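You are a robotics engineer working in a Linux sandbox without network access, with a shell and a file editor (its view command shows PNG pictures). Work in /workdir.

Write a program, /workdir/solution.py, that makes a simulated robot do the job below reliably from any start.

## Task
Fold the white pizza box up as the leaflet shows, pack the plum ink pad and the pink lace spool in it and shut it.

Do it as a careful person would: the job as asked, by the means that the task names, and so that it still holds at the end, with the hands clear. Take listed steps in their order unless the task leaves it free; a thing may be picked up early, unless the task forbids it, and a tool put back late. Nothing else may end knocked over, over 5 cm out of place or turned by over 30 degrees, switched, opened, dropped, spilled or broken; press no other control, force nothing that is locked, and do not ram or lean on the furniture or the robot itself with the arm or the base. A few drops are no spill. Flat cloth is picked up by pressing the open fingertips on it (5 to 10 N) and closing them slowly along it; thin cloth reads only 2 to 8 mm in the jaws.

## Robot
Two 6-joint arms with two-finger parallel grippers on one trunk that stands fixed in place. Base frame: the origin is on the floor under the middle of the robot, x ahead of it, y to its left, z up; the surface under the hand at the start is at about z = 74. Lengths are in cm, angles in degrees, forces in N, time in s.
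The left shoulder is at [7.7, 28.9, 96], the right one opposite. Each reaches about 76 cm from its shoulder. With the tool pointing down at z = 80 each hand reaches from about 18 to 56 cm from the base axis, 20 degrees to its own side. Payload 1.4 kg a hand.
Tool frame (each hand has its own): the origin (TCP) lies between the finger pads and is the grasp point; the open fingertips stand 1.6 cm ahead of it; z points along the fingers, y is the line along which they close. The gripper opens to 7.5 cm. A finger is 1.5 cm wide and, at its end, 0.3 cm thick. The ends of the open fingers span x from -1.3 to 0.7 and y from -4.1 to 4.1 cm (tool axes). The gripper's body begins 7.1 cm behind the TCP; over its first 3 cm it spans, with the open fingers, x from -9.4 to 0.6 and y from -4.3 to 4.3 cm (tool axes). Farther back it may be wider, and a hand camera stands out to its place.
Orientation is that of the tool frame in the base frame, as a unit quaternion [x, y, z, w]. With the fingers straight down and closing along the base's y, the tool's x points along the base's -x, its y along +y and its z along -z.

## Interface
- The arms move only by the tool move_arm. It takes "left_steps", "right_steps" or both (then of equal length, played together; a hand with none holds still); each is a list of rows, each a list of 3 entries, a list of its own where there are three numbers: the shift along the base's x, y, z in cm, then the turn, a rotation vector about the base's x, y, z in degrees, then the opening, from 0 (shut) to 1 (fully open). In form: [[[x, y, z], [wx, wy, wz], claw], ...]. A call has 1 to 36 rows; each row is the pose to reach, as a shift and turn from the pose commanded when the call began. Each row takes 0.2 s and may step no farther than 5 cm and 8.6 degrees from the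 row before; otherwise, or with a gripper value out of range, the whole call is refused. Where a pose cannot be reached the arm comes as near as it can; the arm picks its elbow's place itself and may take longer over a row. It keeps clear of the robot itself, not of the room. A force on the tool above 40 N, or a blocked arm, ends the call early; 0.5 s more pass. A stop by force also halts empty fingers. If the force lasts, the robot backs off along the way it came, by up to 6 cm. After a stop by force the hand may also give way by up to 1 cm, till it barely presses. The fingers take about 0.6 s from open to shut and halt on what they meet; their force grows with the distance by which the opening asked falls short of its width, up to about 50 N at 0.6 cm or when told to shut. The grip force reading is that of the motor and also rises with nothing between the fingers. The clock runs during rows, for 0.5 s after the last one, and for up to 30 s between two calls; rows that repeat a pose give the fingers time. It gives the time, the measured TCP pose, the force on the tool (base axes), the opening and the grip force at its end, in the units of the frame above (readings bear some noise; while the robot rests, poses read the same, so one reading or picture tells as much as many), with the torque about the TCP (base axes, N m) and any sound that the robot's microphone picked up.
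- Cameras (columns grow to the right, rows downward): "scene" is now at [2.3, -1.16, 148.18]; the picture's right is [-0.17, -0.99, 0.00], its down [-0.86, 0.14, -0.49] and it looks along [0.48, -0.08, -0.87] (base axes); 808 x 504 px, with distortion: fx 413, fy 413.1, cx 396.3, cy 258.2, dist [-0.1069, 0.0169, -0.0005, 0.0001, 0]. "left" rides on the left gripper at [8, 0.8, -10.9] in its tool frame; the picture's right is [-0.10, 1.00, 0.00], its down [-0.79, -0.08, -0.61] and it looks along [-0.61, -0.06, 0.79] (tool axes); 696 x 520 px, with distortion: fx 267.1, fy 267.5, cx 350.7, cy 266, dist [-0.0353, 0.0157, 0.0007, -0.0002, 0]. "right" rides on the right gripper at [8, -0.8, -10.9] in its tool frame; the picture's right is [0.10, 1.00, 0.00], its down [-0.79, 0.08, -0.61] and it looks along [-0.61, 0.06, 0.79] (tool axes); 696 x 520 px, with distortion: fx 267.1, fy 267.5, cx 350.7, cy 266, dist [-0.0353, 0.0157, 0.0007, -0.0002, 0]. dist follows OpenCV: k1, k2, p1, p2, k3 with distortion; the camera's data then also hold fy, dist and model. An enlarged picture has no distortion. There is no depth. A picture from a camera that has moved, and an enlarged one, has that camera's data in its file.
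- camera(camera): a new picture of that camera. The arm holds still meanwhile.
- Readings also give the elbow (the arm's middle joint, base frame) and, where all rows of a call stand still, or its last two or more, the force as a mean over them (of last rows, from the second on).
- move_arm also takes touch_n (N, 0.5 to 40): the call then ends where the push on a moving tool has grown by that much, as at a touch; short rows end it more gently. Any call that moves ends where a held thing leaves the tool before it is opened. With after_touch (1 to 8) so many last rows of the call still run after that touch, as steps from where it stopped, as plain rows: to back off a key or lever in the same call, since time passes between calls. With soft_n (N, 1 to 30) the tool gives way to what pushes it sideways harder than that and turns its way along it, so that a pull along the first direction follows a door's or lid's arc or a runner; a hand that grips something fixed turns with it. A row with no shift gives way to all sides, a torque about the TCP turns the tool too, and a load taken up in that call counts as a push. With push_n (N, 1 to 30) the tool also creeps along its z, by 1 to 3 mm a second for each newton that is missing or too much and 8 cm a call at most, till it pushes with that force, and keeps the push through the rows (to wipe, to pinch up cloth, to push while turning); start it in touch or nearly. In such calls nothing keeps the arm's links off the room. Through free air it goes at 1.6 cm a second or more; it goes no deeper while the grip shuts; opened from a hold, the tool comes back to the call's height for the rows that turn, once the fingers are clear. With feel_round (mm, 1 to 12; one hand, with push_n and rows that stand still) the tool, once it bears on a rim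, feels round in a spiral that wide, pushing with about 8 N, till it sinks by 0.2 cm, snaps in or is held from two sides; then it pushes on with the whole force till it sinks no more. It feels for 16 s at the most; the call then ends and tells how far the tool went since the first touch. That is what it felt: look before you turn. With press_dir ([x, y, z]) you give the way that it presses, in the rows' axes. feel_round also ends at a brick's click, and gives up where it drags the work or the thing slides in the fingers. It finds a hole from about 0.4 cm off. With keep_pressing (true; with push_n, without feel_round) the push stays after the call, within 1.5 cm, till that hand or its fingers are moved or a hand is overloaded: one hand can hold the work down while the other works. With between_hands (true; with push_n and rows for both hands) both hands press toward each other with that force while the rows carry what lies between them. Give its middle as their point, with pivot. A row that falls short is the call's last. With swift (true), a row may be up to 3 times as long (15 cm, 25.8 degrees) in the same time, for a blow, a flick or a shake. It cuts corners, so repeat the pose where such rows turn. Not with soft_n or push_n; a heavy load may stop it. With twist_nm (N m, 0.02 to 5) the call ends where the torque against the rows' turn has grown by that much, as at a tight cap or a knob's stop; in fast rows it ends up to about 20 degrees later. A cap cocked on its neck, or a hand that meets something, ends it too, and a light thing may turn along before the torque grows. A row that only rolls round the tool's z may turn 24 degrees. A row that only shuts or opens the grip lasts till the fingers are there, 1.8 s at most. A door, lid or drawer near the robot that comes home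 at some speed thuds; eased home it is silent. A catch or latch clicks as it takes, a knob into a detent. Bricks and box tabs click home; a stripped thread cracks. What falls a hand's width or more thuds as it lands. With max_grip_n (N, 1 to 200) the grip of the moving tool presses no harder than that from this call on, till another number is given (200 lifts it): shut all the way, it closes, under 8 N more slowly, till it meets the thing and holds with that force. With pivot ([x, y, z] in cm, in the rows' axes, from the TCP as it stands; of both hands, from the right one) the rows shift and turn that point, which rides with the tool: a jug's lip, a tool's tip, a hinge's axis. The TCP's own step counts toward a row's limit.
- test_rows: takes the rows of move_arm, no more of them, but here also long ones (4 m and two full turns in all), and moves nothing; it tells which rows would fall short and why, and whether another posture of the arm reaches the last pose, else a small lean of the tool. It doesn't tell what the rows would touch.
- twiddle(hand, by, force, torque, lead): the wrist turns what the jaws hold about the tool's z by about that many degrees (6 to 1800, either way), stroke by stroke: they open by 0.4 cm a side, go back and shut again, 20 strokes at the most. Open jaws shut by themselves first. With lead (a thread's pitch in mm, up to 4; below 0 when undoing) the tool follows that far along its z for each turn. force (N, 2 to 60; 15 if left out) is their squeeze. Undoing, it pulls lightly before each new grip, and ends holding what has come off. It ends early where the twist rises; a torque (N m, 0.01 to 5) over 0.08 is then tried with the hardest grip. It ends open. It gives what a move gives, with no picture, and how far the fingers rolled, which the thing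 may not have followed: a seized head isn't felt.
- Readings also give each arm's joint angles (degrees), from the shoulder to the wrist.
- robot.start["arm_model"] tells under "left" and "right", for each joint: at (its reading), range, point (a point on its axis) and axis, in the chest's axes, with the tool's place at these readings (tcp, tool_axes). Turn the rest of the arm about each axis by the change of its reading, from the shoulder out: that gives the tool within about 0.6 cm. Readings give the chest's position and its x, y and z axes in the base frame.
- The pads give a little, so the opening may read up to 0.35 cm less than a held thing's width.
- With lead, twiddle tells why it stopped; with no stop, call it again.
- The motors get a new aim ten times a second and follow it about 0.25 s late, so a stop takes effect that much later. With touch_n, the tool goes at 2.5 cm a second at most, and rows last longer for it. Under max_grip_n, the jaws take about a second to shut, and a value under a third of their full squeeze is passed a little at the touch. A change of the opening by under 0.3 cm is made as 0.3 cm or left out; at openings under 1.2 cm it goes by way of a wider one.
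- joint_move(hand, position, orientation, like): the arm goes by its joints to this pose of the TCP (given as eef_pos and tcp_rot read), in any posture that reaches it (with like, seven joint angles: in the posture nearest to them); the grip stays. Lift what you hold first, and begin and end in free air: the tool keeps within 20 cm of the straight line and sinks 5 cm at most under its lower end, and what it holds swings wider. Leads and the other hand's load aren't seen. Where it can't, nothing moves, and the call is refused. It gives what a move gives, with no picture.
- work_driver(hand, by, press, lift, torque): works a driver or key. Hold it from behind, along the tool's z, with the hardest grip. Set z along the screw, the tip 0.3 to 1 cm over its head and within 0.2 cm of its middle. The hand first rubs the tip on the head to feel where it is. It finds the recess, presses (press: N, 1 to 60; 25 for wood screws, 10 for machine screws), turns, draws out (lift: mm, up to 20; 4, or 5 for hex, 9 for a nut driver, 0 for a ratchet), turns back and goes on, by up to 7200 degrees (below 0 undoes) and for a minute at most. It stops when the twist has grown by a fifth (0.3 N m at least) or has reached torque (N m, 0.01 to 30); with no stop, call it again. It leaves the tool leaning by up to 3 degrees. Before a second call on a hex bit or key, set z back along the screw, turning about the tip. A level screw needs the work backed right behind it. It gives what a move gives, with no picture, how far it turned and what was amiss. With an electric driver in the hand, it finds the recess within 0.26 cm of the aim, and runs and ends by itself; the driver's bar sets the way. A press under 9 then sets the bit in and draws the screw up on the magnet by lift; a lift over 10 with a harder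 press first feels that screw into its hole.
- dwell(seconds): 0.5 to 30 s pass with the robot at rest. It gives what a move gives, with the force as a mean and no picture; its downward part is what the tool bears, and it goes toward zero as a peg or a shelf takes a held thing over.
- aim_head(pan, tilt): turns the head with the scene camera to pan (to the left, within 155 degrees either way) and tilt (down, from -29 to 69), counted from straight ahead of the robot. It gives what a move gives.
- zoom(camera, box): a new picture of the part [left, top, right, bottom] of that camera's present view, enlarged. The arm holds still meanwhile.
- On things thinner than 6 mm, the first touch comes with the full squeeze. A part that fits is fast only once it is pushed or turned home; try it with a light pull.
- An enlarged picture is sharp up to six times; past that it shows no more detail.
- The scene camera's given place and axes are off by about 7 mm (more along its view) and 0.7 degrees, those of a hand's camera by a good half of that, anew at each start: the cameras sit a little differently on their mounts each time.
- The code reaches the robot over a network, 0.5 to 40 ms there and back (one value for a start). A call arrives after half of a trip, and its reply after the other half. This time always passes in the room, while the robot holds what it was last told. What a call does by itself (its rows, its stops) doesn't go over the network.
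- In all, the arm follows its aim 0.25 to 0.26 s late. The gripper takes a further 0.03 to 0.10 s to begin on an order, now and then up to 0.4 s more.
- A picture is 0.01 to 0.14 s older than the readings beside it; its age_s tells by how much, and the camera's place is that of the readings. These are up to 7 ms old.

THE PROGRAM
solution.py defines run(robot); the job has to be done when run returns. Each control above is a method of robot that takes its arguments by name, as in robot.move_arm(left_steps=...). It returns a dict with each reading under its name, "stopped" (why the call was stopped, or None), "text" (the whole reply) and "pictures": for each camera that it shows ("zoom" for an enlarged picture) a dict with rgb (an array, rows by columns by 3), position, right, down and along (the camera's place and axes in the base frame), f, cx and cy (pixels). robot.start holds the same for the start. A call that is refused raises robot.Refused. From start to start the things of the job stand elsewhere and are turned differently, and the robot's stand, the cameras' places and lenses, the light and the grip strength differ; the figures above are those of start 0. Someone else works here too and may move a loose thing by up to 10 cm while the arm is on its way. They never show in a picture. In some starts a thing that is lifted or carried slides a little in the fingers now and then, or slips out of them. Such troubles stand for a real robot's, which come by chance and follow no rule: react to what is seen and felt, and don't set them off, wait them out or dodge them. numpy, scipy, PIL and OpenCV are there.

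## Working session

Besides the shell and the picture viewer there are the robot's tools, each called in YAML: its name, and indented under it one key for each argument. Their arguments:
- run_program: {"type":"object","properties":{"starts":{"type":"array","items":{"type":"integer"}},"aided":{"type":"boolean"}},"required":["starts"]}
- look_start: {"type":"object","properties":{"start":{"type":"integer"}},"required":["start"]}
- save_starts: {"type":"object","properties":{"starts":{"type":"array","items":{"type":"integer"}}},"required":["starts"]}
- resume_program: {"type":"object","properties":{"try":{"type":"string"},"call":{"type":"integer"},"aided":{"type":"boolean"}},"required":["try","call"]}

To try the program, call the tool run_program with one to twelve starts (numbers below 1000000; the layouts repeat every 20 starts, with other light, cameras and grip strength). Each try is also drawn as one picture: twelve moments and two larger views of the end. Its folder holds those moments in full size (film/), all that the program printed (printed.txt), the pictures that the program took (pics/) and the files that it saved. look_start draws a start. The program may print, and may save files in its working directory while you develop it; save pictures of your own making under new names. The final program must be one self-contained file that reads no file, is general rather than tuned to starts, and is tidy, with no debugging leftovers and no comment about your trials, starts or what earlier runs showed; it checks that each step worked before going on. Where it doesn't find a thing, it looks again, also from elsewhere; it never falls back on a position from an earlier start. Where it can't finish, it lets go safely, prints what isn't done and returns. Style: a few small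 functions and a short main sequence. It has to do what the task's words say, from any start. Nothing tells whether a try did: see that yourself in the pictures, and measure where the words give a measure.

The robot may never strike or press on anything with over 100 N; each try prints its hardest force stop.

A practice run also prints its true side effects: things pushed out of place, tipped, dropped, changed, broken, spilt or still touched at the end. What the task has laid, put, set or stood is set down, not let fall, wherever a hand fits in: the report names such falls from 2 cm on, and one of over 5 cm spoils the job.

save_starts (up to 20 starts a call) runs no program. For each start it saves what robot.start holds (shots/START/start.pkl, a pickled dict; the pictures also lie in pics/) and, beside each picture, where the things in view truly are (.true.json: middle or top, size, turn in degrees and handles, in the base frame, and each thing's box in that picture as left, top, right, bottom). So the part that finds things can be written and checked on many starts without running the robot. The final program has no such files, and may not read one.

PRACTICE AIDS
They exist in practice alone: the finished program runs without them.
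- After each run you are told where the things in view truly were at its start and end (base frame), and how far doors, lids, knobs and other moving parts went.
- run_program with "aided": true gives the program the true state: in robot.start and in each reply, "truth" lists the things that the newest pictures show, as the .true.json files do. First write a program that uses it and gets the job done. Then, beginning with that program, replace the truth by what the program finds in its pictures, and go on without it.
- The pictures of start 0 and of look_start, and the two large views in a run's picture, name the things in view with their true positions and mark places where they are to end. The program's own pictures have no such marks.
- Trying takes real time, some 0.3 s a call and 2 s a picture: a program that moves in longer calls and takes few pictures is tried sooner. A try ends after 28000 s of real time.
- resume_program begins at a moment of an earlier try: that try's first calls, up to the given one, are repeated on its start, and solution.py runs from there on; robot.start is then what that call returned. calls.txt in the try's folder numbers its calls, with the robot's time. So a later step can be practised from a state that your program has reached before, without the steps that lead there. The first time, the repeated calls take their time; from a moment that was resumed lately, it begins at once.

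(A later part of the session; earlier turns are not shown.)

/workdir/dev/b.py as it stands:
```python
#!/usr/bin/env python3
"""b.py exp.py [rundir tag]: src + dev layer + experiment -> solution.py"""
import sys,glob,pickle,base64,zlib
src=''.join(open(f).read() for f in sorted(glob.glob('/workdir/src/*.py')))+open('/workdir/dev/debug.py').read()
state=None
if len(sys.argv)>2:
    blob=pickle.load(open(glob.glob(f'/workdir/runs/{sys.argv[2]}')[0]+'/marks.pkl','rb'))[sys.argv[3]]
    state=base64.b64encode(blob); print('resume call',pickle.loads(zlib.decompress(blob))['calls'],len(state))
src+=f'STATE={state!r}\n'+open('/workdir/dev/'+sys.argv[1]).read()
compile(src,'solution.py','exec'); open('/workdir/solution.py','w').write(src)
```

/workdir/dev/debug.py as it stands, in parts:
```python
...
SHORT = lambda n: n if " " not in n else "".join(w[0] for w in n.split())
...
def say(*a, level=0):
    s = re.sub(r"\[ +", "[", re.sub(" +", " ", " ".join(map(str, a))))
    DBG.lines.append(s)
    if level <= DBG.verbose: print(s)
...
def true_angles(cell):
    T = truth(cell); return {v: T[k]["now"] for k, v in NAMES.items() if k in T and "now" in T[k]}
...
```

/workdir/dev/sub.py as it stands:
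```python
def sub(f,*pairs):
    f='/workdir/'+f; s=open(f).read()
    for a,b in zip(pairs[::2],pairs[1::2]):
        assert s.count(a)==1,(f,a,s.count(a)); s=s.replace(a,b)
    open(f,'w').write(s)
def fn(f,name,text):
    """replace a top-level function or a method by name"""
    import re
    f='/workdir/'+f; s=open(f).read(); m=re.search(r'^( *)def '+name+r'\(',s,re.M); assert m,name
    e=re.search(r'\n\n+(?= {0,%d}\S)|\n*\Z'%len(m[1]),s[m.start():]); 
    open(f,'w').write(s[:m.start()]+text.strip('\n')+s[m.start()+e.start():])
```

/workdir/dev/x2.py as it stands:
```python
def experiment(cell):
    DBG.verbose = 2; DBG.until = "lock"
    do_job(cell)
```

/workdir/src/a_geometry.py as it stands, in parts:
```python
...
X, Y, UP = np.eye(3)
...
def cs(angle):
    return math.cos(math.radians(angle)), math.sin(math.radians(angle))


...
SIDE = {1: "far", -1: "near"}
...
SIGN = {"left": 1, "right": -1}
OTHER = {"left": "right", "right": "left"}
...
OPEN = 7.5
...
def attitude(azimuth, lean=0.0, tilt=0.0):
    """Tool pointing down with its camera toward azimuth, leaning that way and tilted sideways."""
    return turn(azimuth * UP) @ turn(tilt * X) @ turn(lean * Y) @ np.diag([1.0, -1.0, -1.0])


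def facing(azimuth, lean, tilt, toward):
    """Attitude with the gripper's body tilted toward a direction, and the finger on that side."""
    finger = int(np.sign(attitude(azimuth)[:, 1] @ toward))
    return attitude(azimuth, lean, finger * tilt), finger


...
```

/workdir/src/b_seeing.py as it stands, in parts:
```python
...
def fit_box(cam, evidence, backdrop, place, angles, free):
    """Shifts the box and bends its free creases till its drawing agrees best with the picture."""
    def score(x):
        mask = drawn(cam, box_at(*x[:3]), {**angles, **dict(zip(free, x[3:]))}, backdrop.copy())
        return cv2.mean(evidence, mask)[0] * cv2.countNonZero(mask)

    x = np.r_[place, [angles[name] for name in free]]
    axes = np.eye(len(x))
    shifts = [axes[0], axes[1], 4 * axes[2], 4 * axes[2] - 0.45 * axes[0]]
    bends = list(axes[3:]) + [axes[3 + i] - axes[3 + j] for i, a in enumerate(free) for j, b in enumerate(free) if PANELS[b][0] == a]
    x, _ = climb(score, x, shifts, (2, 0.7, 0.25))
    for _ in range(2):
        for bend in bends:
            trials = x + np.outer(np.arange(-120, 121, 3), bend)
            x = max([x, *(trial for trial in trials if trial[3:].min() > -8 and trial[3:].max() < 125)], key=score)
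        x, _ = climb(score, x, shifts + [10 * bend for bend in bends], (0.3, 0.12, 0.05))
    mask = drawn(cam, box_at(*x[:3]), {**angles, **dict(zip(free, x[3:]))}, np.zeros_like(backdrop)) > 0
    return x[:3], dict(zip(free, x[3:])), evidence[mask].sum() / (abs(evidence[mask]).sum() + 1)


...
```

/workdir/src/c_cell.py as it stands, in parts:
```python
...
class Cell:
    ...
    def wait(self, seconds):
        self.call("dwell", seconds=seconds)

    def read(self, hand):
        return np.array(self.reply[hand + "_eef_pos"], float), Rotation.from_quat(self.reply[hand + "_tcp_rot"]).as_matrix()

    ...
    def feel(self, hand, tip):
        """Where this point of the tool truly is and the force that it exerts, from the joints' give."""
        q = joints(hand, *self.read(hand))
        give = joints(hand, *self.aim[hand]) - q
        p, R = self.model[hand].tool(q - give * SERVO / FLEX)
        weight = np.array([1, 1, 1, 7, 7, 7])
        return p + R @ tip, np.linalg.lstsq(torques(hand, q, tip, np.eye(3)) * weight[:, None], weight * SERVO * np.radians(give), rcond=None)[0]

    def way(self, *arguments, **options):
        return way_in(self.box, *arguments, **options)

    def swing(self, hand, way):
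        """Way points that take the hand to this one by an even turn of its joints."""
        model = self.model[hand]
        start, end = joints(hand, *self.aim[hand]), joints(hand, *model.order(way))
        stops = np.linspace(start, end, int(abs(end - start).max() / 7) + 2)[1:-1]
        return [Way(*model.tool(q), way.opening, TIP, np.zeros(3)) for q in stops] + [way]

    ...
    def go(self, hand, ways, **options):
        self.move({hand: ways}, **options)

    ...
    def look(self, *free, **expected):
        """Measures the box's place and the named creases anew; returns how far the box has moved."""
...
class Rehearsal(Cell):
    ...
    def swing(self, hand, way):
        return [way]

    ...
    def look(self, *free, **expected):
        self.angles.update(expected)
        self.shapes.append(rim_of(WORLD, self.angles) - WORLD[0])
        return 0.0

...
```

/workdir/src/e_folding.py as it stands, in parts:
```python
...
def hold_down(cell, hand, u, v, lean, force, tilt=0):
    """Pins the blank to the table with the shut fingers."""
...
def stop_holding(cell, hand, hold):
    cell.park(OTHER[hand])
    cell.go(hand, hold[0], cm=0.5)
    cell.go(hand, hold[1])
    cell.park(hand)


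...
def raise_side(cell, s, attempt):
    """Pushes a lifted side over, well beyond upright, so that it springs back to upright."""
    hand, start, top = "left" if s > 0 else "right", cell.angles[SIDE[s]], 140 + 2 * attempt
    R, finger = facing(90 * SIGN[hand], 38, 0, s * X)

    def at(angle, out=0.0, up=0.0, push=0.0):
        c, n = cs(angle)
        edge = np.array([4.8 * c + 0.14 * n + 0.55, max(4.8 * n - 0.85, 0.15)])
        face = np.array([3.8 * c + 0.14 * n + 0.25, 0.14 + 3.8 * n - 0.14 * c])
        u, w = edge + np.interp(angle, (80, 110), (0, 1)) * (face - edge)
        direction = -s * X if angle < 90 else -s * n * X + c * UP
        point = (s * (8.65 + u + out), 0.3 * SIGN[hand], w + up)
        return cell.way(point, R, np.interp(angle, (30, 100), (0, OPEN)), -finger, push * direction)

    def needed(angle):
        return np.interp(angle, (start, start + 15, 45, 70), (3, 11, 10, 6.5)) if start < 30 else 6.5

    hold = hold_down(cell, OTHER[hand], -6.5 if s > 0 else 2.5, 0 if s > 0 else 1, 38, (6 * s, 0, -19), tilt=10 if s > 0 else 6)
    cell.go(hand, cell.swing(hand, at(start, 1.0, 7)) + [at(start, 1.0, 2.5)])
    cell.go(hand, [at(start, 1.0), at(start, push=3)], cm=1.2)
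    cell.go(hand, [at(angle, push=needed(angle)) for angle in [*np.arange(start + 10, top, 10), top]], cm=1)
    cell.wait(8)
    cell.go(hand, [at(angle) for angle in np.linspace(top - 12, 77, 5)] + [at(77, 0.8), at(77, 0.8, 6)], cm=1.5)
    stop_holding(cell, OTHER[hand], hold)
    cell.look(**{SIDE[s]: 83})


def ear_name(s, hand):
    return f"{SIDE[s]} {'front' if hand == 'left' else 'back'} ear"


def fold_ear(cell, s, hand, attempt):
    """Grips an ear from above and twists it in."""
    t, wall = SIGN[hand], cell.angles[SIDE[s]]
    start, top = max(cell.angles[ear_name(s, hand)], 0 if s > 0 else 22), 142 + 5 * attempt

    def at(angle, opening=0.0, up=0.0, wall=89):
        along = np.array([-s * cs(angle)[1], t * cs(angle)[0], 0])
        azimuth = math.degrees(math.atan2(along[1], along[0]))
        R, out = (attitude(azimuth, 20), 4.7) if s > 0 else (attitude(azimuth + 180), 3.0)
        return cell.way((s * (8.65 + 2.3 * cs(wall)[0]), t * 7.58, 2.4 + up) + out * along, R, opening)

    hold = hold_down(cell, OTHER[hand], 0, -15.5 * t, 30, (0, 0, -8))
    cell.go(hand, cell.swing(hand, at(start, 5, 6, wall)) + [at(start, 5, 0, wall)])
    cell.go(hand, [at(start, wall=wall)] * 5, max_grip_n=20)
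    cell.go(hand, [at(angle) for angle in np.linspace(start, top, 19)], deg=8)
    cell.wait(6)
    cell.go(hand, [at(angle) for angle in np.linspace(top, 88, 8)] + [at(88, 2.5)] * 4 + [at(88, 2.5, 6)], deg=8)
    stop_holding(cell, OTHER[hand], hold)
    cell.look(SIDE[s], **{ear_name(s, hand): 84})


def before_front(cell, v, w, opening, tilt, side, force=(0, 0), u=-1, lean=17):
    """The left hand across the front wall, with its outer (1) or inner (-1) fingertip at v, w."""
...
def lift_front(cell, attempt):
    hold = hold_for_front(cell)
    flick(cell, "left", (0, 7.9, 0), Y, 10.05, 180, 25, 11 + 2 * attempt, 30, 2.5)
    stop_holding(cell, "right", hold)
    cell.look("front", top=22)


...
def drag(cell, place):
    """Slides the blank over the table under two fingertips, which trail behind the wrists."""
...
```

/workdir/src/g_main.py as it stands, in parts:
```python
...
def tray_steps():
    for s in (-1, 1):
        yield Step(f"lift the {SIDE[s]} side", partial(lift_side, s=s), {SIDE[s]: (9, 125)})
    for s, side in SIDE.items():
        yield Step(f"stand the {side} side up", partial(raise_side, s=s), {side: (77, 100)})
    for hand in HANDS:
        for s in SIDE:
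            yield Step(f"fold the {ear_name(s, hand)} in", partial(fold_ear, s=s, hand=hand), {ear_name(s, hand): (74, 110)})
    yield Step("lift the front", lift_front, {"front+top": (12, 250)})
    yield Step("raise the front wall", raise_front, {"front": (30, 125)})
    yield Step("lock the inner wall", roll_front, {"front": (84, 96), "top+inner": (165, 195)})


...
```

```bash
cd /workdir && grep -v "park\|touch\|hold" runs/063*/trace.txt | cut -c1-170 | head -60
```

```text
#296 look [38.5 0. -8.5] [-0.4 0.5 -0.5] fit 0.97
#303 flick<lift_front L[-0.04 14.22 2.98]|3 w6.0 [39. -0.3 -8. 0. ]
#307 flick<lift_front L[-0.44 15.82 1.8 ]|7 w6.0 [39. -0.3 -8. 0. ]
#308 flick<lift_front L[-0.47 14.83 1.9 ]|15 w6.1 [39. -0.3 -8. 0. ]
#309 flick<lift_front L[-0.29 8.86 7.86]|3 w6.0 [39. -0.4 -9. 0. ] top=4
#310 flick<lift_front L[-0.1 17.23 12.03]|2 w6.0 [39. -0.4 -9. 0. ]
#315 look [38.6 0.2 -8.7] [-0.4 0.6 0.3] fit 0.97 front=2/0 top=4/4
#317 look [38.6 0.2 -8.7] [-0.4 0.6 0.3] fit 0.97
#323 flick<lift_front L[-0.11 14.18 3.03]|2 w6.0 [39.1 -0.3 -9. 0. ]
#328 flick<lift_front L[-0.35 15.79 1.89]|8 w6.0 [39.1 -0.3 -9. 0. ] top=3
#329 flick<lift_front L[-0.35 14.57 2.02]|14 w6.1 [39.1 -0.3 -9. 0. ]
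#330 flick<lift_front L[-0.38 9.6 7.58]|7 w6.0 [39.1 -0.4 -9. 0. ] front=27 top=47 inner=23
#331 flick<lift_front L[0.05 17.2 12.01]|3 w6.0 [39.1 -0.4 -9. 0. ] front=9 top=20 inner=8
#336 look [38.6 0.2 -8.9] [-0.5 0.6 0.1] fit 0.97 front=13/9 top=21/20
== lift the front #294-336 at [39. 0. -9.] front=13/9 top=21/20
MARK lift the front 336
#338 look [38.6 0.2 -8.9] [-0.5 0.6 0.1] fit 0.97
#344 raise_front L[-0.74 18.88 10.38]|2 w3.5 [39.1 -0.3 -9. 0. ]
#345 raise_front L[-0.93 15.26 3.05]|2 w3.5 [39.1 -0.3 -9. 0. ] front=6 top=17
#346 raise_front L[-1.11 4.24 9.9 ]|7 w3.5 [39.1 -0.3 -9. 0. ] far=83 ffe=97 nfe=96 front=91 top=38 inner=16
#347 raise_front L[-0.86 17.28 14.12]|3 w3.5 [39.1 -0.3 -9. 0. ] ffe=83 nfe=83 front=44 top=20 inner=9
#352 look [38.6 0.2 -8.9] [-0.5 0.5 0.1] fit 0.97 top=20/20 front=50/44
== raise the front wall #336-352 at [39. 0. -9.] front=50/44
MARK raise the front wall 352
#354 look [38.6 0.2 -8.9] [-0.5 0.5 0.1] fit 0.97
#360 roll_front L[-0.81 20.89 7.06]|1 w5.1 [39.1 -0.3 -9. 0. ]
#361 roll_front L[-0.87 11.24 7.37]|3 w6.0 [39.1 -0.3 -9. 0. ] near=80 ffe=89 nfe=89 front=85 top=22
#362 roll_front L[-0.93 10.07 6.57]|6 w7.0 [39.1 -0.3 -9. 0. ] ffe=98 nfe=97 front=91 top=39 inner=15
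#363 roll_front L[-0.99 9.83 6.05]|10 w7.0 [39.1 -0.3 -9. 0. ] ffe=100 top=44 inner=22
#364 roll_front L[-1.08 9.86 5.38]|13 w7.0 [39.1 -0.3 -9. 0. ] ffe=98 top=42 inner=48
#365 roll_front L[-1.23 10.11 4.87]|21 w7.0 [39.1 -0.3 -9. 0. ] near=82 ffe=96 top=37 inner=65
#366 roll_front L[-1.27 10.86 3.84]|13 w7.1 [39.1 -0.3 -9. 0. ] far=86 near=86 ffe=89 nfe=89 front=88 top=52 inner=95
#368 roll_front L[-2.35 9.24 3.76]|3 w6.0 [39.1 0. -9. 0. ] front=87 top=46 inner=94
#369 roll_front L[-2.27 9.13 3.15]|4 w6.0 [39.1 0. -9. 0. ] inner=98
#370 roll_front L[-2.3 9.18 2.54]|10 w6.0 [39.1 0. -9. 0. ] inner=102
#371 roll_front L[-1.87 7.47 3.03]|6 w3.7 [39.1 0.2 -9. 0. ] far=87 near=87 top=43 inner=98
#372 roll_front L[-1.81 7.62 2.88]|6 w2.9 [39.1 0.2 -9. 0. ] front=88 inner=109
#373 roll_front L[-1.88 7.67 2.82]|2 w2.1 [39.1 0.2 -9. 0. ] top=46 inner=116
#374 roll_front L[-1.85 7.75 2.79]|5 w1.6 [39.1 0.2 -9. 0. ] front=90 top=49 inner=121
#375 roll_front L[-1.75 7.88 2.72]|3 w1.6 [39.1 0.2 -9. 0. ]
#376 roll_front L[-1.8 7.99 2.71]|1 w1.2 [39.1 0.2 -9. 0. ] top=53
#376 roll_front STOP stopped in row 2 (left hand): the held thing left the tool; the commanded pose is now the measured one []
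#377 roll_front L[-1.7 8.02 2.69]|2 w1.2 R[-0.24 -4.81 1.57]|14 w0.0 [39.1 0.2 -9. 0. ]
#378 roll_front L[-1.69 8.08 2.69]|1 w0.9 [39.1 0.2 -9. 0. ] top=58
#378 roll_front STOP stopped in row 4 (left hand): the held thing left the tool; the commanded pose is now the measured one []
#379 roll_front L[-1.63 8.02 2.69]|6 w0.9 R[-0.21 -4.75 1.54]|15 w0.0 [39.1 0.2 -9. 0. ]
#380 roll_front L[-1.61 8. 2.7 ]|3 w0.9 [39.1 0.2 -9. 0. ]
#381 roll_front L[-0.77 6.96 13.04]|11 w4.7 [39.5 1. -9. 31. ] far=85 near=85 ffe=84 nfe=84 front=51 top=22 inner=94 back=31
#388 look [38.8 1.5 -7.4] [-0.2 0.3 -0.4] fit 0.97 front=48/52 top=17/24 inner=86/72 far=88 near=77
#390 look [38.7 1.5 -7.4] [-0.3 0.3 -0.4] fit 0.96
#397 roll_front L[-0.88 20.94 6.9 ]|2 w5.0 [39. 1.3 -8. 0. ]
#398 roll_front L[-0.88 10.95 7.37]|3 w6.0 [39. 1.3 -8. 0. ]
#399 roll_front L[-1.54 9.95 6.37]|1 w7.0 [39. 1.3 -8. 0. ]
#400 roll_front L[-2.08 10.15 5.4 ]|2 w7.0 [39. 1.3 -8. 0. ]
#401 roll_front L[-2.37 11.21 4.09]|3 w7.0 [39. 1.3 -8. 0. ] front=41 top=30 inner=74
#402 roll_front L[-2.33 12.63 3.04]|3 w7.0 [39. 1.4 -7. 0. ] front=22 top=33 inner=86
#403 roll_front L[-2.39 13.74 2.42]|3 w7.0 [39. 1.4 -7. 0. ] front=8 inner=89
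#405 roll_front L[-2.88 10.05 3.25]|1 w6.0 [39. 1.4 -7. 0. ] near=80 nfe=97 front=26 top=31 inner=72
#406 roll_front L[-2.65 9.85 2.75]|4 w6.0 [39. 1.4 -7. 0. ] nfe=83
#407 roll_front L[-2.55 9.86 2.41]|17 w6.0 [39. 1.4 -7. 0. ]
```

```bash
cd /workdir
cat > dev/x4.py <<'E'
def experiment(cell):
    drag(cell, np.array([41, 4, -13.0]))
    s, hand = -1, "right"; start = cell.angles["near"]
    R, finger = facing(90 * SIGN[hand], 38, 0, s * X)
    def at(angle, out=0.0, up=0.0, push=0.0):
        c, n = cs(angle)
        edge = np.array([4.8 * c + 0.14 * n + 0.55, max(4.8 * n - 0.85, 0.15)])
        face = np.array([4.0 * c + 0.14 * n + 0.25, 0.14 + 4.0 * n - 0.14 * c])
        u, w = edge + np.interp(angle, (80, 110), (0, 1)) * (face - edge)
        direction = -s * X if angle < 90 else -s * n * X + c * UP
        point = (s * (8.65 + u + out), 0.3 * SIGN[hand], w + up)
        return cell.way(point, R, np.interp(angle, (30, 100), (0, OPEN)), -finger, push * direction)
    needed = lambda angle: np.interp(angle, (start, start + 15, 45, 70), (3, 11, 10, 6.5))
    hold = hold_down(cell, OTHER[hand], 2.5, 1, 38, (6 * s, 0, -19), tilt=6)
    cell.go(hand, cell.swing(hand, at(start, 1.0, 7)) + [at(start, 1.0, 2.5)])
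    cell.go(hand, [at(start, 1.0), at(start, push=3)], cm=1.2)
    cell.go(hand, [at(angle, push=needed(angle)) for angle in np.arange(start + 10, 100, 10)], cm=1)
    def tell(tag):
        A = true_angles(cell); say(tag, {SHORT(k): v for k, v in A.items() if "near" in k and "wing" not in k}, cell.box[1].T @ cell.feel(hand, at(120).tip)[1])
    for top, push, dwell in ((140, 6.5, 8), (140, 6.5, 25), (145, 8, 8), (149, 10, 8), (153, 12, 8)):
        cell.go(hand, [at(a, push=np.interp(a, (135, top), (6.5, push))) for a in np.linspace(100, top, 7)], cm=1)
        cell.wait(dwell); tell(top)
        cell.go(hand, [at(a) for a in np.linspace(top - 12, 77, 5)] + [at(77, 0.5)], cm=1.5); cell.wait(2); tell("  rest"); cell.wait(10); tell("  later")
E
python3 dev/b.py x4.py 061_start22 "stand the far side up"
```

```text
resume call 164 74000
```

resume_program:
  try: "061_start22"
  call: 164
  aided: true

```text
start 22: the program ran to its end; ended at 491 s after 51 calls; force stops 0; side effects: kit box is still touched; kit box right side is still touched; picture: runs/064_start22/film.png
truly, at the start (base frame, cm): white pizza box middle [30.9, -10.5, 74.1], turned 155.0 degrees; plum ink pad middle [36.0, 17.7, 74.8], turned -82.0 degrees; white pizza box inside top [30.8, -10.7, 74.3], turned 155.0 degrees; pink lace spool middle [31.5, -50.4, 74.9], turned -100.0 degrees; white pizza box right front ear middle [25.3, 3.6, 74.1], turned to -0.0 degrees (shut 90.0, open 0.0); white pizza box left lid wing middle [31.4, -33.3, 74.1], turned to 0.0 degrees (shut 90.0, open 0.0); white pizza box front wall middle [35.2, -1.2, 74.1], turned to -0.0 degrees (shut 90.0, open 0.0); white pizza box wall top middle [36.4, 1.3, 74.1], turned to -0.0 degrees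 (shut 90.0, open 0.0); white pizza box right side middle [20.8, -5.9, 74.1], turned to 0.0 degrees (shut 90.0, open 0.0); white pizza box inner wall middle [37.5, 3.8, 74.1], turned to 0.0 degrees (shut 90.0, open 0.0); white pizza box lid middle [22.4, -28.8, 74.1], turned to -0.0 degrees (shut 90.0, open 0.0); white pizza box left back ear middle [36.5, -24.5, 74.1], turned to 0.0 degrees (shut 90.0, open 0.0); white pizza box lid flap middle [18.4, -37.3, 74.1], turned to 0.0 degrees (shut 90.0, open 0.0); white pizza box back wall middle [26.5, -19.9, 74.1], turned to -0.0 degrees (shut 90.0, open 0.0); white pizza box left front ear middle [45.3, -5.7, 74.1], turned to -0.0 degrees (shut 90.0, open 0.0); white pizza box right back ear middle [16.5, -15.2, 74.1], turned to 0.0 degrees (shut 90.0, open 0.0)
truly, at the end (base frame, cm): white pizza box middle [41.0, 4.5, 74.1], turned 167.0 degrees; plum ink pad middle [34.1, 34.5, 74.8], turned -89.0 degrees; white pizza box inside top [41.0, 4.3, 74.3], turned 167.0 degrees; pink lace spool middle [31.5, -50.4, 74.9], turned -100.0 degrees; white pizza box right side middle [31.4, 6.7, 76.3], turned to 60.9 degrees (shut 90.0, open 0.0); white pizza box left side middle [49.7, 2.4, 76.6], turned to 83.5 degrees (shut 90.0, open 0.0); white pizza box front wall middle [43.4, 14.5, 74.2], turned to 0.0 degrees (shut 90.0, open 0.0); white pizza box right back ear middle [29.0, -3.3, 76.2], turned to -0.9 degrees (shut 90.0, open 0.0); white pizza box left front ear middle [52.3, 12.6, 76.5], turned to -4.3 degrees (shut 90.0, open 0.0); white pizza box wall top middle [44.0, 17.2, 74.2], turned to -0.0 degrees (shut 90.0, open 0.0); white pizza box back wall middle [38.6, -5.6, 74.1], turned to 0.0 degrees (shut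 90.0, open 0.0); white pizza box right front ear middle [33.8, 16.9, 76.2], turned to -0.9 degrees (shut 90.0, open 0.0); white pizza box left back ear middle [47.5, -7.6, 76.5], turned to -4.3 degrees (shut 90.0, open 0.0); white pizza box inner wall middle [44.6, 19.8, 74.2], turned to -0.0 degrees (shut 90.0, open 0.0); white pizza box right lid wing middle [26.5, -13.1, 74.2], turned to 0.1 degrees (shut 90.0, open 0.0); white pizza box lid middle [36.4, -15.1, 74.1], turned to -0.0 degrees (shut 90.0, open 0.0)
truly, parts that move: white pizza box right front ear turns from 90 (shut) to 0 (open) degrees: -0 at the start, -8.8 to -0 on the way, -0.9 at the end; white pizza box left lid wing turns from 90 (shut) to 0 (open) degrees: 0 at the start, 0 to 0.1 on the way, 0.1 at the end; white pizza box front wall turns from 90 (shut) to 0 (open) degrees: -0 at the start, -0 to 0.1 on the way, 0 at the end; white pizza box wall top turns from 90 (shut) to 0 (open) degrees: -0 at the start, -0 to -0 on the way, -0 at the end; white pizza box right side turns from 90 (shut) to 0 (open) degrees: 0 at the start, 0 to 138.7 on the way, 60.9 at the end; white pizza box inner wall turns from 90 (shut) to 0 (open) degrees: 0 at the start, 0 to 0 on the way, -0 at the end; white pizza box lid turns from 90 (shut) to 0 (open) degrees: -0 at the start, -0 to -0 on the way, -0 at the end; white pizza box left back ear turns from 90 (shut) to 0 (open) degrees: 0 at the start, -16.6 to 0.2 on the way, -4.3 at the end
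140 {'near': 138.7, 'nfe': -8.8, 'nbe': -8.7} [3.89 2.1 -8.31]
 rest {'near': 81.8, 'nfe': -0.9, 'nbe': -0.9} [-0.41 -1.38 2.65]
 later {'near': 81.8, 'nfe': -0.9, 'nbe': -0.9} [-0.2 -0.95 1.9 ]
140 {'near': 81.8, 'nfe': -0.9, 'nbe': -0.9} [0.27 0.76 -1.67]
 rest {'near': 59.7, 'nfe': -0.9, 'nbe': -0.9} [-0.96 -0.6 1.26]
 later {'near': 59.7, 'nfe': -0.9, 'nbe': -0.9} [-0.61 0.05 0.1 ]
145 {'near': 65.6, 'nfe': -0.9, 'nbe': -0.9} [0.32 0.61 -1.89]
 rest {'near': 59.9, 'nfe': -0.9, 'nbe': -0.9} [-0.8 -0.5 1.16]
 later {'near': 59.9, 'nfe': -0.9, 'nbe': -0.9} [-0.71 -0.41 0.96]
149 {'near': 65.6, 'nfe': -0.9, 'nbe': -0.9} [0.7 1.22 -3.19]
 rest {'near': 60.4, 'nfe': -0.9, 'nbe': -0.9} [-1.34 -1.44 2.84]
 later {'near': 60.4, 'nfe': -0.9, 'nbe': -0.9} [-0.99 -0.83 1.75]
153 {'near': 65.6, 'nfe': -0.9, 'nbe': -0.9} [0.96 1.29 -3.64]
 rest {'near': 60.9, 'nfe': -0.9, 'nbe': -0.9} [-0.69 -0.44 0.96]
 later {'near': 60.9, 'nfe': -0.9, 'nbe': -0.9} [-0.46 -0.2 0.39]
calls 215 real 226s
```

```bash
cd /workdir && python3 - <<'E'
exec(open('dev/sub.py').read())
sub('dev/x4.py',"[at(a, push=np.interp(a, (135, top), (6.5, push))) for a in np.linspace(100, top, 7)]","[at(a, push=np.interp(a, (80, 120, 135, top), (1, 6, 6.5, push))) for a in np.linspace(80, top, 10)]",
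"4.0 * c + 0.14 * n + 0.25, 0.14 + 4.0 * n","3.8 * c + 0.14 * n + 0.25, 0.14 + 3.8 * n","np.arange(start + 10, 100, 10)","np.arange(start + 10, 80, 10)",'; cell.wait(10); tell("  later")','')
E
python3 dev/b.py x4.py 061_start22 "stand the far side up"
```

```text
resume call 164 74000
```

resume_program:
  try: "061_start22"
  call: 164
  aided: true

```text
start 22: the program ran to its end; ended at 440 s after 47 calls; force stops 0; side effects: kit box is still touched; picture: runs/065_start22/film.png
truly, at the start (base frame, cm): white pizza box middle [30.9, -10.5, 74.1], turned 155.0 degrees; plum ink pad middle [36.0, 17.7, 74.8], turned -82.0 degrees; white pizza box inside top [30.8, -10.7, 74.3], turned 155.0 degrees; pink lace spool middle [31.5, -50.4, 74.9], turned -100.0 degrees; white pizza box right front ear middle [25.3, 3.6, 74.1], turned to -0.0 degrees (shut 90.0, open 0.0); white pizza box left lid wing middle [31.4, -33.3, 74.1], turned to 0.0 degrees (shut 90.0, open 0.0); white pizza box front wall middle [35.2, -1.2, 74.1], turned to -0.0 degrees (shut 90.0, open 0.0); white pizza box wall top middle [36.4, 1.3, 74.1], turned to -0.0 degrees (shut 90.0, open 0.0); white pizza box right side middle [20.8, -5.9, 74.1], turned to 0.0 degrees (shut 90.0, open 0.0); white pizza box inner wall middle [37.5, 3.8, 74.1], turned to 0.0 degrees (shut 90.0, open 0.0); white pizza box lid middle [22.4, -28.8, 74.1], turned to -0.0 degrees (shut 90.0, open 0.0); white pizza box left back ear middle [36.5, -24.5, 74.1], turned to 0.0 degrees (shut 90.0, open 0.0); white pizza box lid flap middle [18.4, -37.3, 74.1], turned to 0.0 degrees (shut 90.0, open 0.0); white pizza box back wall middle [26.5, -19.9, 74.1], turned to -0.0 degrees (shut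 90.0, open 0.0); white pizza box left front ear middle [45.3, -5.7, 74.1], turned to -0.0 degrees (shut 90.0, open 0.0); white pizza box right back ear middle [16.5, -15.2, 74.1], turned to 0.0 degrees (shut 90.0, open 0.0)
truly, at the end (base frame, cm): white pizza box middle [41.3, 4.4, 74.1], turned 167.0 degrees; plum ink pad middle [34.1, 34.5, 74.8], turned -89.0 degrees; white pizza box inside top [41.2, 4.2, 74.3], turned 167.0 degrees; pink lace spool middle [31.5, -50.4, 74.9], turned -100.0 degrees; white pizza box right side middle [33.0, 6.3, 76.6], turned to 93.9 degrees (shut 90.0, open 0.0); white pizza box left side middle [50.0, 2.4, 76.6], turned to 83.5 degrees (shut 90.0, open 0.0); white pizza box front wall middle [43.5, 14.5, 74.2], turned to 0.0 degrees (shut 90.0, open 0.0); white pizza box right back ear middle [29.3, -2.9, 76.7], turned to -37.2 degrees (shut 90.0, open 0.0); white pizza box left front ear middle [52.5, 12.6, 76.5], turned to -4.3 degrees (shut 90.0, open 0.0); white pizza box right front ear middle [33.4, 16.3, 76.7], turned to -37.2 degrees (shut 90.0, open 0.0); white pizza box wall top middle [44.1, 17.2, 74.2], turned to -0.0 degrees (shut 90.0, open 0.0); white pizza box back wall middle [39.0, -5.7, 74.1], turned to 0.0 degrees (shut 90.0, open 0.0); white pizza box left back ear middle [47.9, -7.6, 76.5], turned to -4.3 degrees (shut 90.0, open 0.0); white pizza box inner wall middle [44.7, 19.8, 74.2], turned to -0.0 degrees (shut 90.0, open 0.0); white pizza box right lid wing middle [27.0, -13.3, 74.2], turned to 0.1 degrees (shut 90.0, open 0.0); white pizza box lid middle [36.9, -15.2, 74.2], turned to -0.0 degrees (shut 90.0, open 0.0)
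truly, parts that move: white pizza box right front ear turns from 90 (shut) to 0 (open) degrees: -0 at the start, -67.5 to -0 on the way, -37.2 at the end; white pizza box left lid wing turns from 90 (shut) to 0 (open) degrees: 0 at the start, 0 to 0.1 on the way, 0.1 at the end; white pizza box front wall turns from 90 (shut) to 0 (open) degrees: -0 at the start, -0 to 0.1 on the way, 0 at the end; white pizza box wall top turns from 90 (shut) to 0 (open) degrees: -0 at the start, -0 to -0 on the way, -0 at the end; white pizza box right side turns from 90 (shut) to 0 (open) degrees: 0 at the start, 0 to 157.3 on the way, 93.9 at the end; white pizza box inner wall turns from 90 (shut) to 0 (open) degrees: 0 at the start, 0 to 0 on the way, -0 at the end; white pizza box lid turns from 90 (shut) to 0 (open) degrees: -0 at the start, -0 to -0 on the way, -0 at the end; white pizza box left back ear turns from 90 (shut) to 0 (open) degrees: 0 at the start, -4.3 to 0 on the way, -4.3 at the end
140 {'near': 136.1, 'nfe': -3.3, 'nbe': -3.3} [4.42 1.63 -8.18]
 rest {'near': 80.2, 'nfe': -1.2, 'nbe': -1.2} [-0.27 -1. 2.12]
140 {'near': 140.7, 'nfe': -13.0, 'nbe': -12.9} [3.23 1.76 -7.47]
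 rest {'near': 83.9, 'nfe': -0.9, 'nbe': -1.0} [-0.16 -0.46 1.03]
145 {'near': 145.1, 'nfe': -24.9, 'nbe': -24.9} [4.5 3.21 -11.48]
 rest {'near': 86.4, 'nfe': -10.8, 'nbe': -10.8} [-0.16 -0.39 1.49]
149 {'near': 150.8, 'nfe': -45.5, 'nbe': -45.5} [3.55 0.8 -9.3 ]
 rest {'near': 89.9, 'nfe': -23.4, 'nbe': -23.4} [-0.44 -1.21 2.21]
153 {'near': 157.3, 'nfe': -67.5, 'nbe': -67.4} [3.32 0.5 -9.98]
 rest {'near': 93.9, 'nfe': -37.2, 'nbe': -37.2} [0.09 -0.07 0.38]
calls 211 real 175s
```

```bash
cd /workdir && python3 - <<'E'
exec(open('dev/sub.py').read())
sub('src/e_folding.py','cell.angles[SIDE[s]], 140 + 2 * attempt','cell.angles[SIDE[s]], 149 + 2 * attempt',
"""        return np.interp(angle, (start, start + 15, 45, 70), (3, 11, 10, 6.5)) if start < 30 else 6.5
""","""        return min(np.interp(angle, (45, 70, 135, 150), (10.5, 6.5, 6.5, 10)), 3 + (angle - start) * (0.5 if start < 35 else 0.12))
""",
"np.linspace(top - 12, 77, 5)] + [at(77, 0.8), at(77, 0.8, 6)]","np.linspace(top - 12, 82, 5)] + [at(82, 0.8), at(82, 0.8, 6)]",
"    cell.look(**{SIDE[s]: 83})","    cell.look(**{SIDE[s]: 89, ear_name(s, \"left\"): -20, ear_name(s, \"right\"): -20})")
fn('src/e_folding.py','fold_ear','''
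def fold_ear(cell, s, hand, attempt):
    """Grips an ear from above and twists it in."""
    t, wall, now = SIGN[hand], cell.angles[SIDE[s]], cell.angles[ear_name(s, hand)]
    start, top = max(now, 0 if s > 0 else 22), 144 + 5 * attempt

    def at(angle, opening=0.0, up=0.0, loose=0.0):
        along, across = (np.array([-s * n, t * c, 0]) for c, n in (cs(angle), cs(angle + 90)))
        azimuth = math.degrees(math.atan2(along[1], along[0]))
        R, out = (attitude(azimuth, 20), 4.7) if s > 0 else (attitude(azimuth + 180), 3.0)
        crease = np.array([s * (8.65 + 2.3 * cs(91 + loose * (wall - 91))[0]), t * 7.58, 2.4 + up])
        return cell.way(crease + out * along + loose * 3 * cs(now - start)[1] * across, R, opening)

    hold = hold_down(cell, OTHER[hand], 0, -15.5 * t, 30, (0, 0, -8))
    cell.go(hand, cell.swing(hand, at(start, 7, 6, 1)) + [at(start, 7, 0, 1)])
    cell.go(hand, [at(start, 7 * share, 0, share) for share in (0.8, 0.6, 0.4, 0.2, 0, 0, 0, 0)], max_grip_n=20)
    cell.go(hand, [at(angle) for angle in np.linspace(start, top, 19)], deg=8)
    cell.wait(6)
    cell.go(hand, [at(angle) for angle in np.linspace(top, 88, 8)] + [at(88, 2.5)] * 4 + [at(88, 2.5, 6)], deg=8)
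    stop_holding(cell, OTHER[hand], hold)
    cell.look(SIDE[s], **{ear_name(s, hand): 84})
''')
sub('src/e_folding.py','11 + 2 * attempt, 30, 2.5','13 + 2 * attempt, 30, 2.5')
sub('src/g_main.py','{side: (77, 100)}','{side: (85, 105)}')
sub('src/b_seeing.py','trial[3:].min() > -8 and trial[3:].max() < 125','(lowest < trial[3:]).all() and trial[3:].max() < 125',
"    axes = np.eye(len(x))\n","    axes, lowest = np.eye(len(x)), np.array([-60 if \"ear\" in name else -8 for name in free])\n")
E
sed -i 's/DBG.verbose = 2/DBG.verbose = 1/' dev/x2.py; python3 dev/b.py x2.py 061_start22 "lift the far side"
```

```text
resume call 145 73996
```

resume_program:
  try: "061_start22"
  call: 145
  aided: true

```text
start 22: the program ran to its end; ended at 944 s after 346 calls; force stops 0; side effects: none; picture: runs/066_start22/film.png
truly, at the start (base frame, cm): white pizza box middle [30.9, -10.5, 74.1], turned 155.0 degrees; plum ink pad middle [36.0, 17.7, 74.8], turned -82.0 degrees; white pizza box inside top [30.8, -10.7, 74.3], turned 155.0 degrees; pink lace spool middle [31.5, -50.4, 74.9], turned -100.0 degrees; white pizza box right front ear middle [25.3, 3.6, 74.1], turned to -0.0 degrees (shut 90.0, open 0.0); white pizza box left lid wing middle [31.4, -33.3, 74.1], turned to 0.0 degrees (shut 90.0, open 0.0); white pizza box front wall middle [35.2, -1.2, 74.1], turned to -0.0 degrees (shut 90.0, open 0.0); white pizza box wall top middle [36.4, 1.3, 74.1], turned to -0.0 degrees (shut 90.0, open 0.0); white pizza box right side middle [20.8, -5.9, 74.1], turned to 0.0 degrees (shut 90.0, open 0.0); white pizza box inner wall middle [37.5, 3.8, 74.1], turned to 0.0 degrees (shut 90.0, open 0.0); white pizza box lid middle [22.4, -28.8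, 74.1], turned to -0.0 degrees (shut 90.0, open 0.0); white pizza box left back ear middle [36.5, -24.5, 74.1], turned to 0.0 degrees (shut 90.0, open 0.0); white pizza box lid flap middle [18.4, -37.3, 74.1], turned to 0.0 degrees (shut 90.0, open 0.0); white pizza box back wall middle [26.5, -19.9, 74.1], turned to -0.0 degrees (shut 90.0, open 0.0); white pizza box left front ear middle [45.3, -5.7, 74.1], turned to -0.0 degrees (shut 90.0, open 0.0); white pizza box right back ear middle [16.5, -15.2, 74.1], turned to 0.0 degrees (shut 90.0, open 0.0)
truly, at the end (base frame, cm): white pizza box middle [36.8, 3.5, 74.1], turned 176.0 degrees; plum ink pad middle [34.1, 34.5, 74.8], turned -89.0 degrees; white pizza box inside top [36.8, 3.3, 74.3], turned 176.0 degrees; pink lace spool middle [31.5, -50.4, 74.9], turned -100.0 degrees; white pizza box lid flap middle [34.8, -25.8, 75.8], turned to 0.1 degrees (shut 90.0, open 0.0); pink t-shirt middle [51.5, 40.7, 76.2], its own corners (two of the hem, then the upper outer ends) [[53.8, 35.6, 74.3], [50.9, 41.1, 74.2], [57.7, 43.9, 74.1], [40.0, 36.3, 74.1]], the middle of its top edge [48.0, 45.2, 74.2], 22% lying open; white pizza box inner wall middle [37.6, 14.9, 79.4], turned to 55.3 degrees (shut 90.0, open 0.0); white pizza box wall top middle [37.7, 15.7, 76.9], turned to 27.2 degrees (shut 90.0, open 0.0); white pizza box lid middle [35.4, -16.5, 75.1], turned to -1.8 degrees (shut 90.0, open 0.0); white pizza box right lid wing middle [25.4, -16.1, 75.2], turned to 0.1 degrees (shut 90.0, open 0.0); white pizza box right front ear middle [31.2, 11.8, 77.0], turned to 84.1 degrees (shut 90.0, open 0.0); white pizza box front wall middle [37.5, 13.5, 75.4], turned to 30.7 degrees (shut 90.0, open 0.0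); white pizza box left lid wing middle [45.4, -17.5, 75.2], turned to 0.1 degrees (shut 90.0, open 0.0); white pizza box left front ear middle [43.4, 10.9, 76.9], turned to 84.2 degrees (shut 90.0, open 0.0); kit box leaflet middle [63.6, -23.6, 87.3], turned -78.0 degrees; white pizza box back wall middle [36.1, -6.8, 74.4], turned to 5.8 degrees (shut 90.0, open 0.0)
truly, parts that move: white pizza box right front ear turns from 90 (shut) to 0 (open) degrees: -0 at the start, -36.3 to 143.4 on the way, 84.1 at the end; white pizza box left lid wing turns from 90 (shut) to 0 (open) degrees: 0 at the start, 0 to 0.1 on the way, 0.1 at the end; white pizza box front wall turns from 90 (shut) to 0 (open) degrees: -0 at the start, -2.6 to 90.6 on the way, 30.7 at the end; white pizza box wall top turns from 90 (shut) to 0 (open) degrees: -0 at the start, -0 to 57.5 on the way, 27.2 at the end; white pizza box right side turns from 90 (shut) to 0 (open) degrees: 0 at the start, 0 to 148.6 on the way, 80.5 at the end; white pizza box inner wall turns from 90 (shut) to 0 (open) degrees: 0 at the start, 0 to 135.6 on the way, 55.3 at the end; white pizza box lid turns from 90 (shut) to 0 (open) degrees: -0 at the start, -1.8 to 1.4 on the way, -1.8 at the end; white pizza box left back ear turns from 90 (shut) to 0 (open) degrees: 0 at the start, -39.4 to 143.3 on the way, 83.4 at the end
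13.6] [-0.4 0.5 -0.6] fit 0.97
touch left 0.02
touch right -0.03
#245 look [37.8 6.2 -10.1] [-0.3 0.5 -0.1] fit 0.97
#247 look [37.7 6.1 -10.1] [-0.4 0.4 -0.1] fit 0.98
touch left -0.03
touch right 0.04
#259 look [37.7 6.2 -10. ] [-0.4 0.5 -0.1] fit 0.97
#261 look [37.7 6.2 -10. ] [-0.4 0.5 -0.1] fit 0.98
touch left 0.02
touch right -0.04
#272 look [37.7 6.2 -10. ] [-0.4 0.5 0. ] fit 0.97
#274 look [37.7 6.2 -10. ] [-0.4 0.5 0. ] fit 0.97
touch left 0.08
#290 look [37.7 6.1 -9.8] [-0.4 0.5 0.2] fit 0.97 far=89 fbe=84
== fold the far back ear in #231-290 at [38. 6. -10.] fbe=84
MARK fold the far back ear in 290
#292 look [37.7 6.1 -9.8] [-0.4 0.5 0.2] fit 0.97
touch left -0.11
touch right -0.02
#303 look [36.2 2.7 -3.8] [-0.4 0.5 0.2] fit 0.96
#305 look [36.2 2.7 -3.6] [-0.4 0.5 0.4] fit 0.97
touch left 0.12
#321 look [36.2 2.6 -3.6] [-0.4 0.5 0.4] fit 0.97 near=87 nbe=84
== fold the near back ear in #290-321 at [36. 3. -4.] nbe=84
MARK fold the near back ear in 321
#323 look [36.2 2.7 -3.8] [-0.4 0.6 0.2] fit 0.97
touch right 0.06
touch left 0.03
#342 look [36.3 2.4 -4.1] [-0.4 0.5 -0.1] fit 0.97 front=-2/0 top=35/4
== lift the front #321-342 at [36. 2. -4.] front=-2/0 top=35/4
MARK lift the front 342
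#344 look [36.3 2.4 -4.3] [-0.4 0.5 -0.3] fit 0.96
touch right -0.01
#358 look [36.1 2.5 -3.8] [-0.6 0.5 0.2] fit 0.97 top=29/6 front=46/40
== raise the front wall #342-358 at [36. 2. -4.] front=46/40
MARK raise the front wall 358
#360 look [36.2 2.5 -4. ] [-0.5 0.5 -0. ] fit 0.96
touch right -0.04
#390 look [36.2 4. -2. ] [-0.2 0.4 0. ] fit 0.97 front=52/52 top=16/21 inner=85/79 far=89 near=85
#392 look [36.1 4. -2. ] [-0.3 0.4 0. ] fit 0.97
touch right 0.02
#409 roll_front STOP stopped in row 4 (left hand): the held thing left the tool; the commanded pose is now the measured one []
#411 roll_front STOP stopped in row 3 (left hand): the held thing left the tool; the commanded pose is now the measured one []
#426 look [36.4 3.6 -2.2] [-0. 0.3 0.8] fit 0.97 front=20/31 top=16/27 inner=82/56 far=89 near=77
#428 look [36.3 3.6 -2.6] [-0.1 0.3 0.4] fit 0.96
touch right -0.01
#458 look [36.5 3.8 -3. ] [-0.1 0.4 0. ] fit 0.97 front=18/31 top=23/27 inner=77/56 far=88 near=76
#460 look [36.5 3.8 -3.4] [-0.1 0.4 -0.4] fit 0.96
touch right 0.04
#491 look [36.7 3.9 -3.8] [-0.1 0.4 0.2] fit 0.97 front=23/31 top=10/27 inner=83/55 far=86 near=77
== lock the inner wall #358-491 at [37. 4. -4.] front=23/31 top=10/27 inner=83/55
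ENDED: lock the inner wall
calls 491 real 880s
```

```bash
cd /workdir && grep -v "park\|touch\|hold" runs/066*/trace.txt | awk '/^==/ || /look.*=/ || /^#3[2-8]/ || /raise_side/' | cut -c1-170 | head -64
```

```text
#154 raise_side L[14.67 0.74 5.41]|2 w0.9 [38.8 7.7 -11. 0. ]
#155 raise_side L[13.46 0.69 2.57]|3 w0.0 [38.8 7.7 -11. 0. ] far=24
#156 raise_side L[8.9 0.92 3.94]|16 w7.5 [38.5 7.7 -11. 0. ] far=145 ffe=-20 fbe=-20
#158 raise_side L[13.54 0.77 11.2 ]|2 w5.7 [38.6 7.6 -11. 0. ] far=88 ffe=-18 fbe=-18
#163 look [38.2 8. -11.2] [-0.4 0.5 -0.2] fit 0.99 far=88 ffe=-19/-18 fbe=-20
== stand the far side up #145-163 at [38. 8. -11.] far=88
#188 raise_side R[-14.8 -0.75 4.66]|3 w0.0 [41. 6.2 -13. 0. ]
#189 raise_side R[-13.42 -0.78 2.2 ]|7 w0.0 [41. 6.2 -13. 0. ]
#190 raise_side R[-9.04 -1.06 3.86]|19 w7.5 [41.1 6.2 -13. 0. ] near=145 nfe=-21 nbe=-21
#192 raise_side R[-13.66 -0.73 11.39]|3 w5.5 [41.1 6.2 -13. 0. ] near=88 nfe=-17 nbe=-17
#197 look [40.7 6.8 -13.6] [-0.4 0.5 -0.6] fit 0.97 near=86/88 nfe=-17/-17 nbe=-26
== stand the near side up #163-197 at [41. 7. -14.] near=86/88
#214 look [40.7 6.8 -13.6] [-0.4 0.5 -0.6] fit 0.97 far=89 ffe=84/84
== fold the far front ear in #197-214 at [41. 7. -14.] ffe=84/84
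#231 look [40.7 6.8 -13.6] [-0.4 0.5 -0.6] fit 0.97 near=87/88 nfe=85/84
== fold the near front ear in #214-231 at [41. 7. -14.] nfe=85/84
#290 look [37.7 6.1 -9.8] [-0.4 0.5 0.2] fit 0.97 far=89 fbe=84
== fold the far back ear in #231-290 at [38. 6. -10.] fbe=84
#321 look [36.2 2.6 -3.6] [-0.4 0.5 0.4] fit 0.97 near=87 nbe=84
== fold the near back ear in #290-321 at [36. 3. -4.] nbe=84
#323 look [36.2 2.7 -3.8] [-0.4 0.6 0.2] fit 0.97
#330 flick<lift_front L[-0.15 14.23 2.99]|2 w6.0 [36.6 2.3 -4. 0. ]
#334 flick<lift_front L[-0.36 15.87 1.91]|9 w6.0 [36.6 2.3 -4. 0. ]
#335 flick<lift_front L[-0.31 14.73 2.04]|13 w6.1 [36.6 2.3 -4. 0. ]
#336 flick<lift_front L[-0.45 8.33 8.15]|2 w6.0 [36.7 1.9 -4. 0. ] top=4 inner=35
#337 flick<lift_front L[-0.01 17.27 12.05]|3 w6.0 [36.7 1.9 -4. 0. ]
#342 look [36.3 2.4 -4.1] [-0.4 0.5 -0.1] fit 0.97 front=-2/0 top=35/4
== lift the front #321-342 at [36. 2. -4.] front=-2/0 top=35/4
#344 look [36.3 2.4 -4.3] [-0.4 0.5 -0.3] fit 0.96
#350 raise_front L[-0.82 18.86 10.34]|3 w3.5 [36.7 2. -4. 0. ]
#351 raise_front L[-0.93 15.18 3.02]|4 w3.5 [36.7 2. -4. 0. ] inner=32
#352 raise_front L[-0.97 4.03 10.1 ]|6 w3.5 [36.7 2. -4. 0. ] far=86 near=86 ffe=89 nfe=89 front=85 top=12 inner=56
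#353 raise_front L[-0.75 17.32 14.11]|3 w3.5 [36.7 2. -4. 0. ] ffe=84 nfe=84 front=40 top=6 inner=36
#358 look [36.1 2.5 -3.8] [-0.6 0.5 0.2] fit 0.97 top=29/6 front=46/40
== raise the front wall #342-358 at [36. 2. -4.] front=46/40
#360 look [36.2 2.5 -4. ] [-0.5 0.5 -0. ] fit 0.96
#366 roll_front L[-0.74 20.95 7. ]|1 w5.0 [36.7 2. -4. 0. ]
#367 roll_front L[-0.78 11.23 7.43]|5 w6.0 [36.7 2. -4. 0. ] ffe=88 nfe=88 front=81 top=8 inner=42
#368 roll_front L[-0.86 10.02 6.68]|5 w7.0 [36.7 2. -4. 0. ] ffe=90 nfe=90 front=90 top=11 inner=51
#369 roll_front L[-0.9 9.84 6.07]|6 w7.0 [36.7 2. -4. 0. ] top=14 inner=65
#370 roll_front L[-0.98 10.3 5.15]|7 w7.0 [36.7 2. -4. 0. ] front=87 top=18 inner=94
#371 roll_front L[-1.07 10.9 4.17]|9 w7.0 [36.7 2. -4. 0. ] front=89 inner=126
#372 roll_front L[-1.14 11.06 3.87]|13 w7.0 [36.7 2. -4. 0. ] far=88 near=88 top=19 inner=131
#374 roll_front L[-2.09 9.38 3.95]|2 w6.0 [36.7 2.3 -4. 0. ] front=87 top=16 inner=122
#375 roll_front L[-2.11 9.21 3.29]|3 w6.0 [36.7 2.3 -4. 0. ] inner=127
#376 roll_front L[-2.11 9.37 2.55]|10 w6.0 [36.7 2.3 -4. 0. ] front=90 inner=133
#377 roll_front L[-1.73 7.49 3.1 ]|4 w3.7 [36.7 2.5 -4. 0. ] far=89 near=89 front=86 inner=121
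#378 roll_front L[-1.71 7.65 2.95]|3 w2.8 [36.7 2.5 -4. 0. ] front=90 top=14 inner=136
#379 roll_front L[-1.73 7.7 2.88]|3 w2.3 [36.7 2.5 -4. 0. ] top=23
#380 roll_front L[-1.69 7.74 2.9 ]|6 w1.9 [36.7 2.5 -4. 0. ] top=31 inner=132
#381 roll_front L[-1.68 7.85 2.8 ]|4 w1.8 [36.7 2.5 -4. 0. ] top=36 inner=130
#382 roll_front L[-1.67 8.04 2.81]|3 w1.4 [36.7 2.5 -4. 0. ] top=45 inner=126
#383 roll_front L[-1.71 8.11 2.75]|2 w1.0 [36.7 2.5 -4. 0. ] top=54 inner=123
#384 roll_front L[-1.71 8.16 2.73]|3 w0.9 [36.7 2.5 -4. 0. ] top=58 inner=122
#385 roll_front L[-0.86 7.32 13.18]|9 w4.7 [36.9 3.4 -3. 30. ] ffe=85 nfe=85 front=48 top=12 inner=89 back=30
#390 look [36.2 4. -2. ] [-0.2 0.4 0. ] fit 0.97 front=52/52 top=16/21 inner=85/79 far=89 near=85
#426 look [36.4 3.6 -2.2] [-0. 0.3 0.8] fit 0.97 front=20/31 top=16/27 inner=82/56 far=89 near=77
#458 look [36.5 3.8 -3. ] [-0.1 0.4 0. ] fit 0.97 front=18/31 top=23/27 inner=77/56 far=88 near=76
#491 look [36.7 3.9 -3.8] [-0.1 0.4 0.2] fit 0.97 front=23/31 top=10/27 inner=83/55 far=86 near=77
== lock the inner wall #358-491 at [37. 4. -4.] front=23/31 top=10/27 inner=83/55
```

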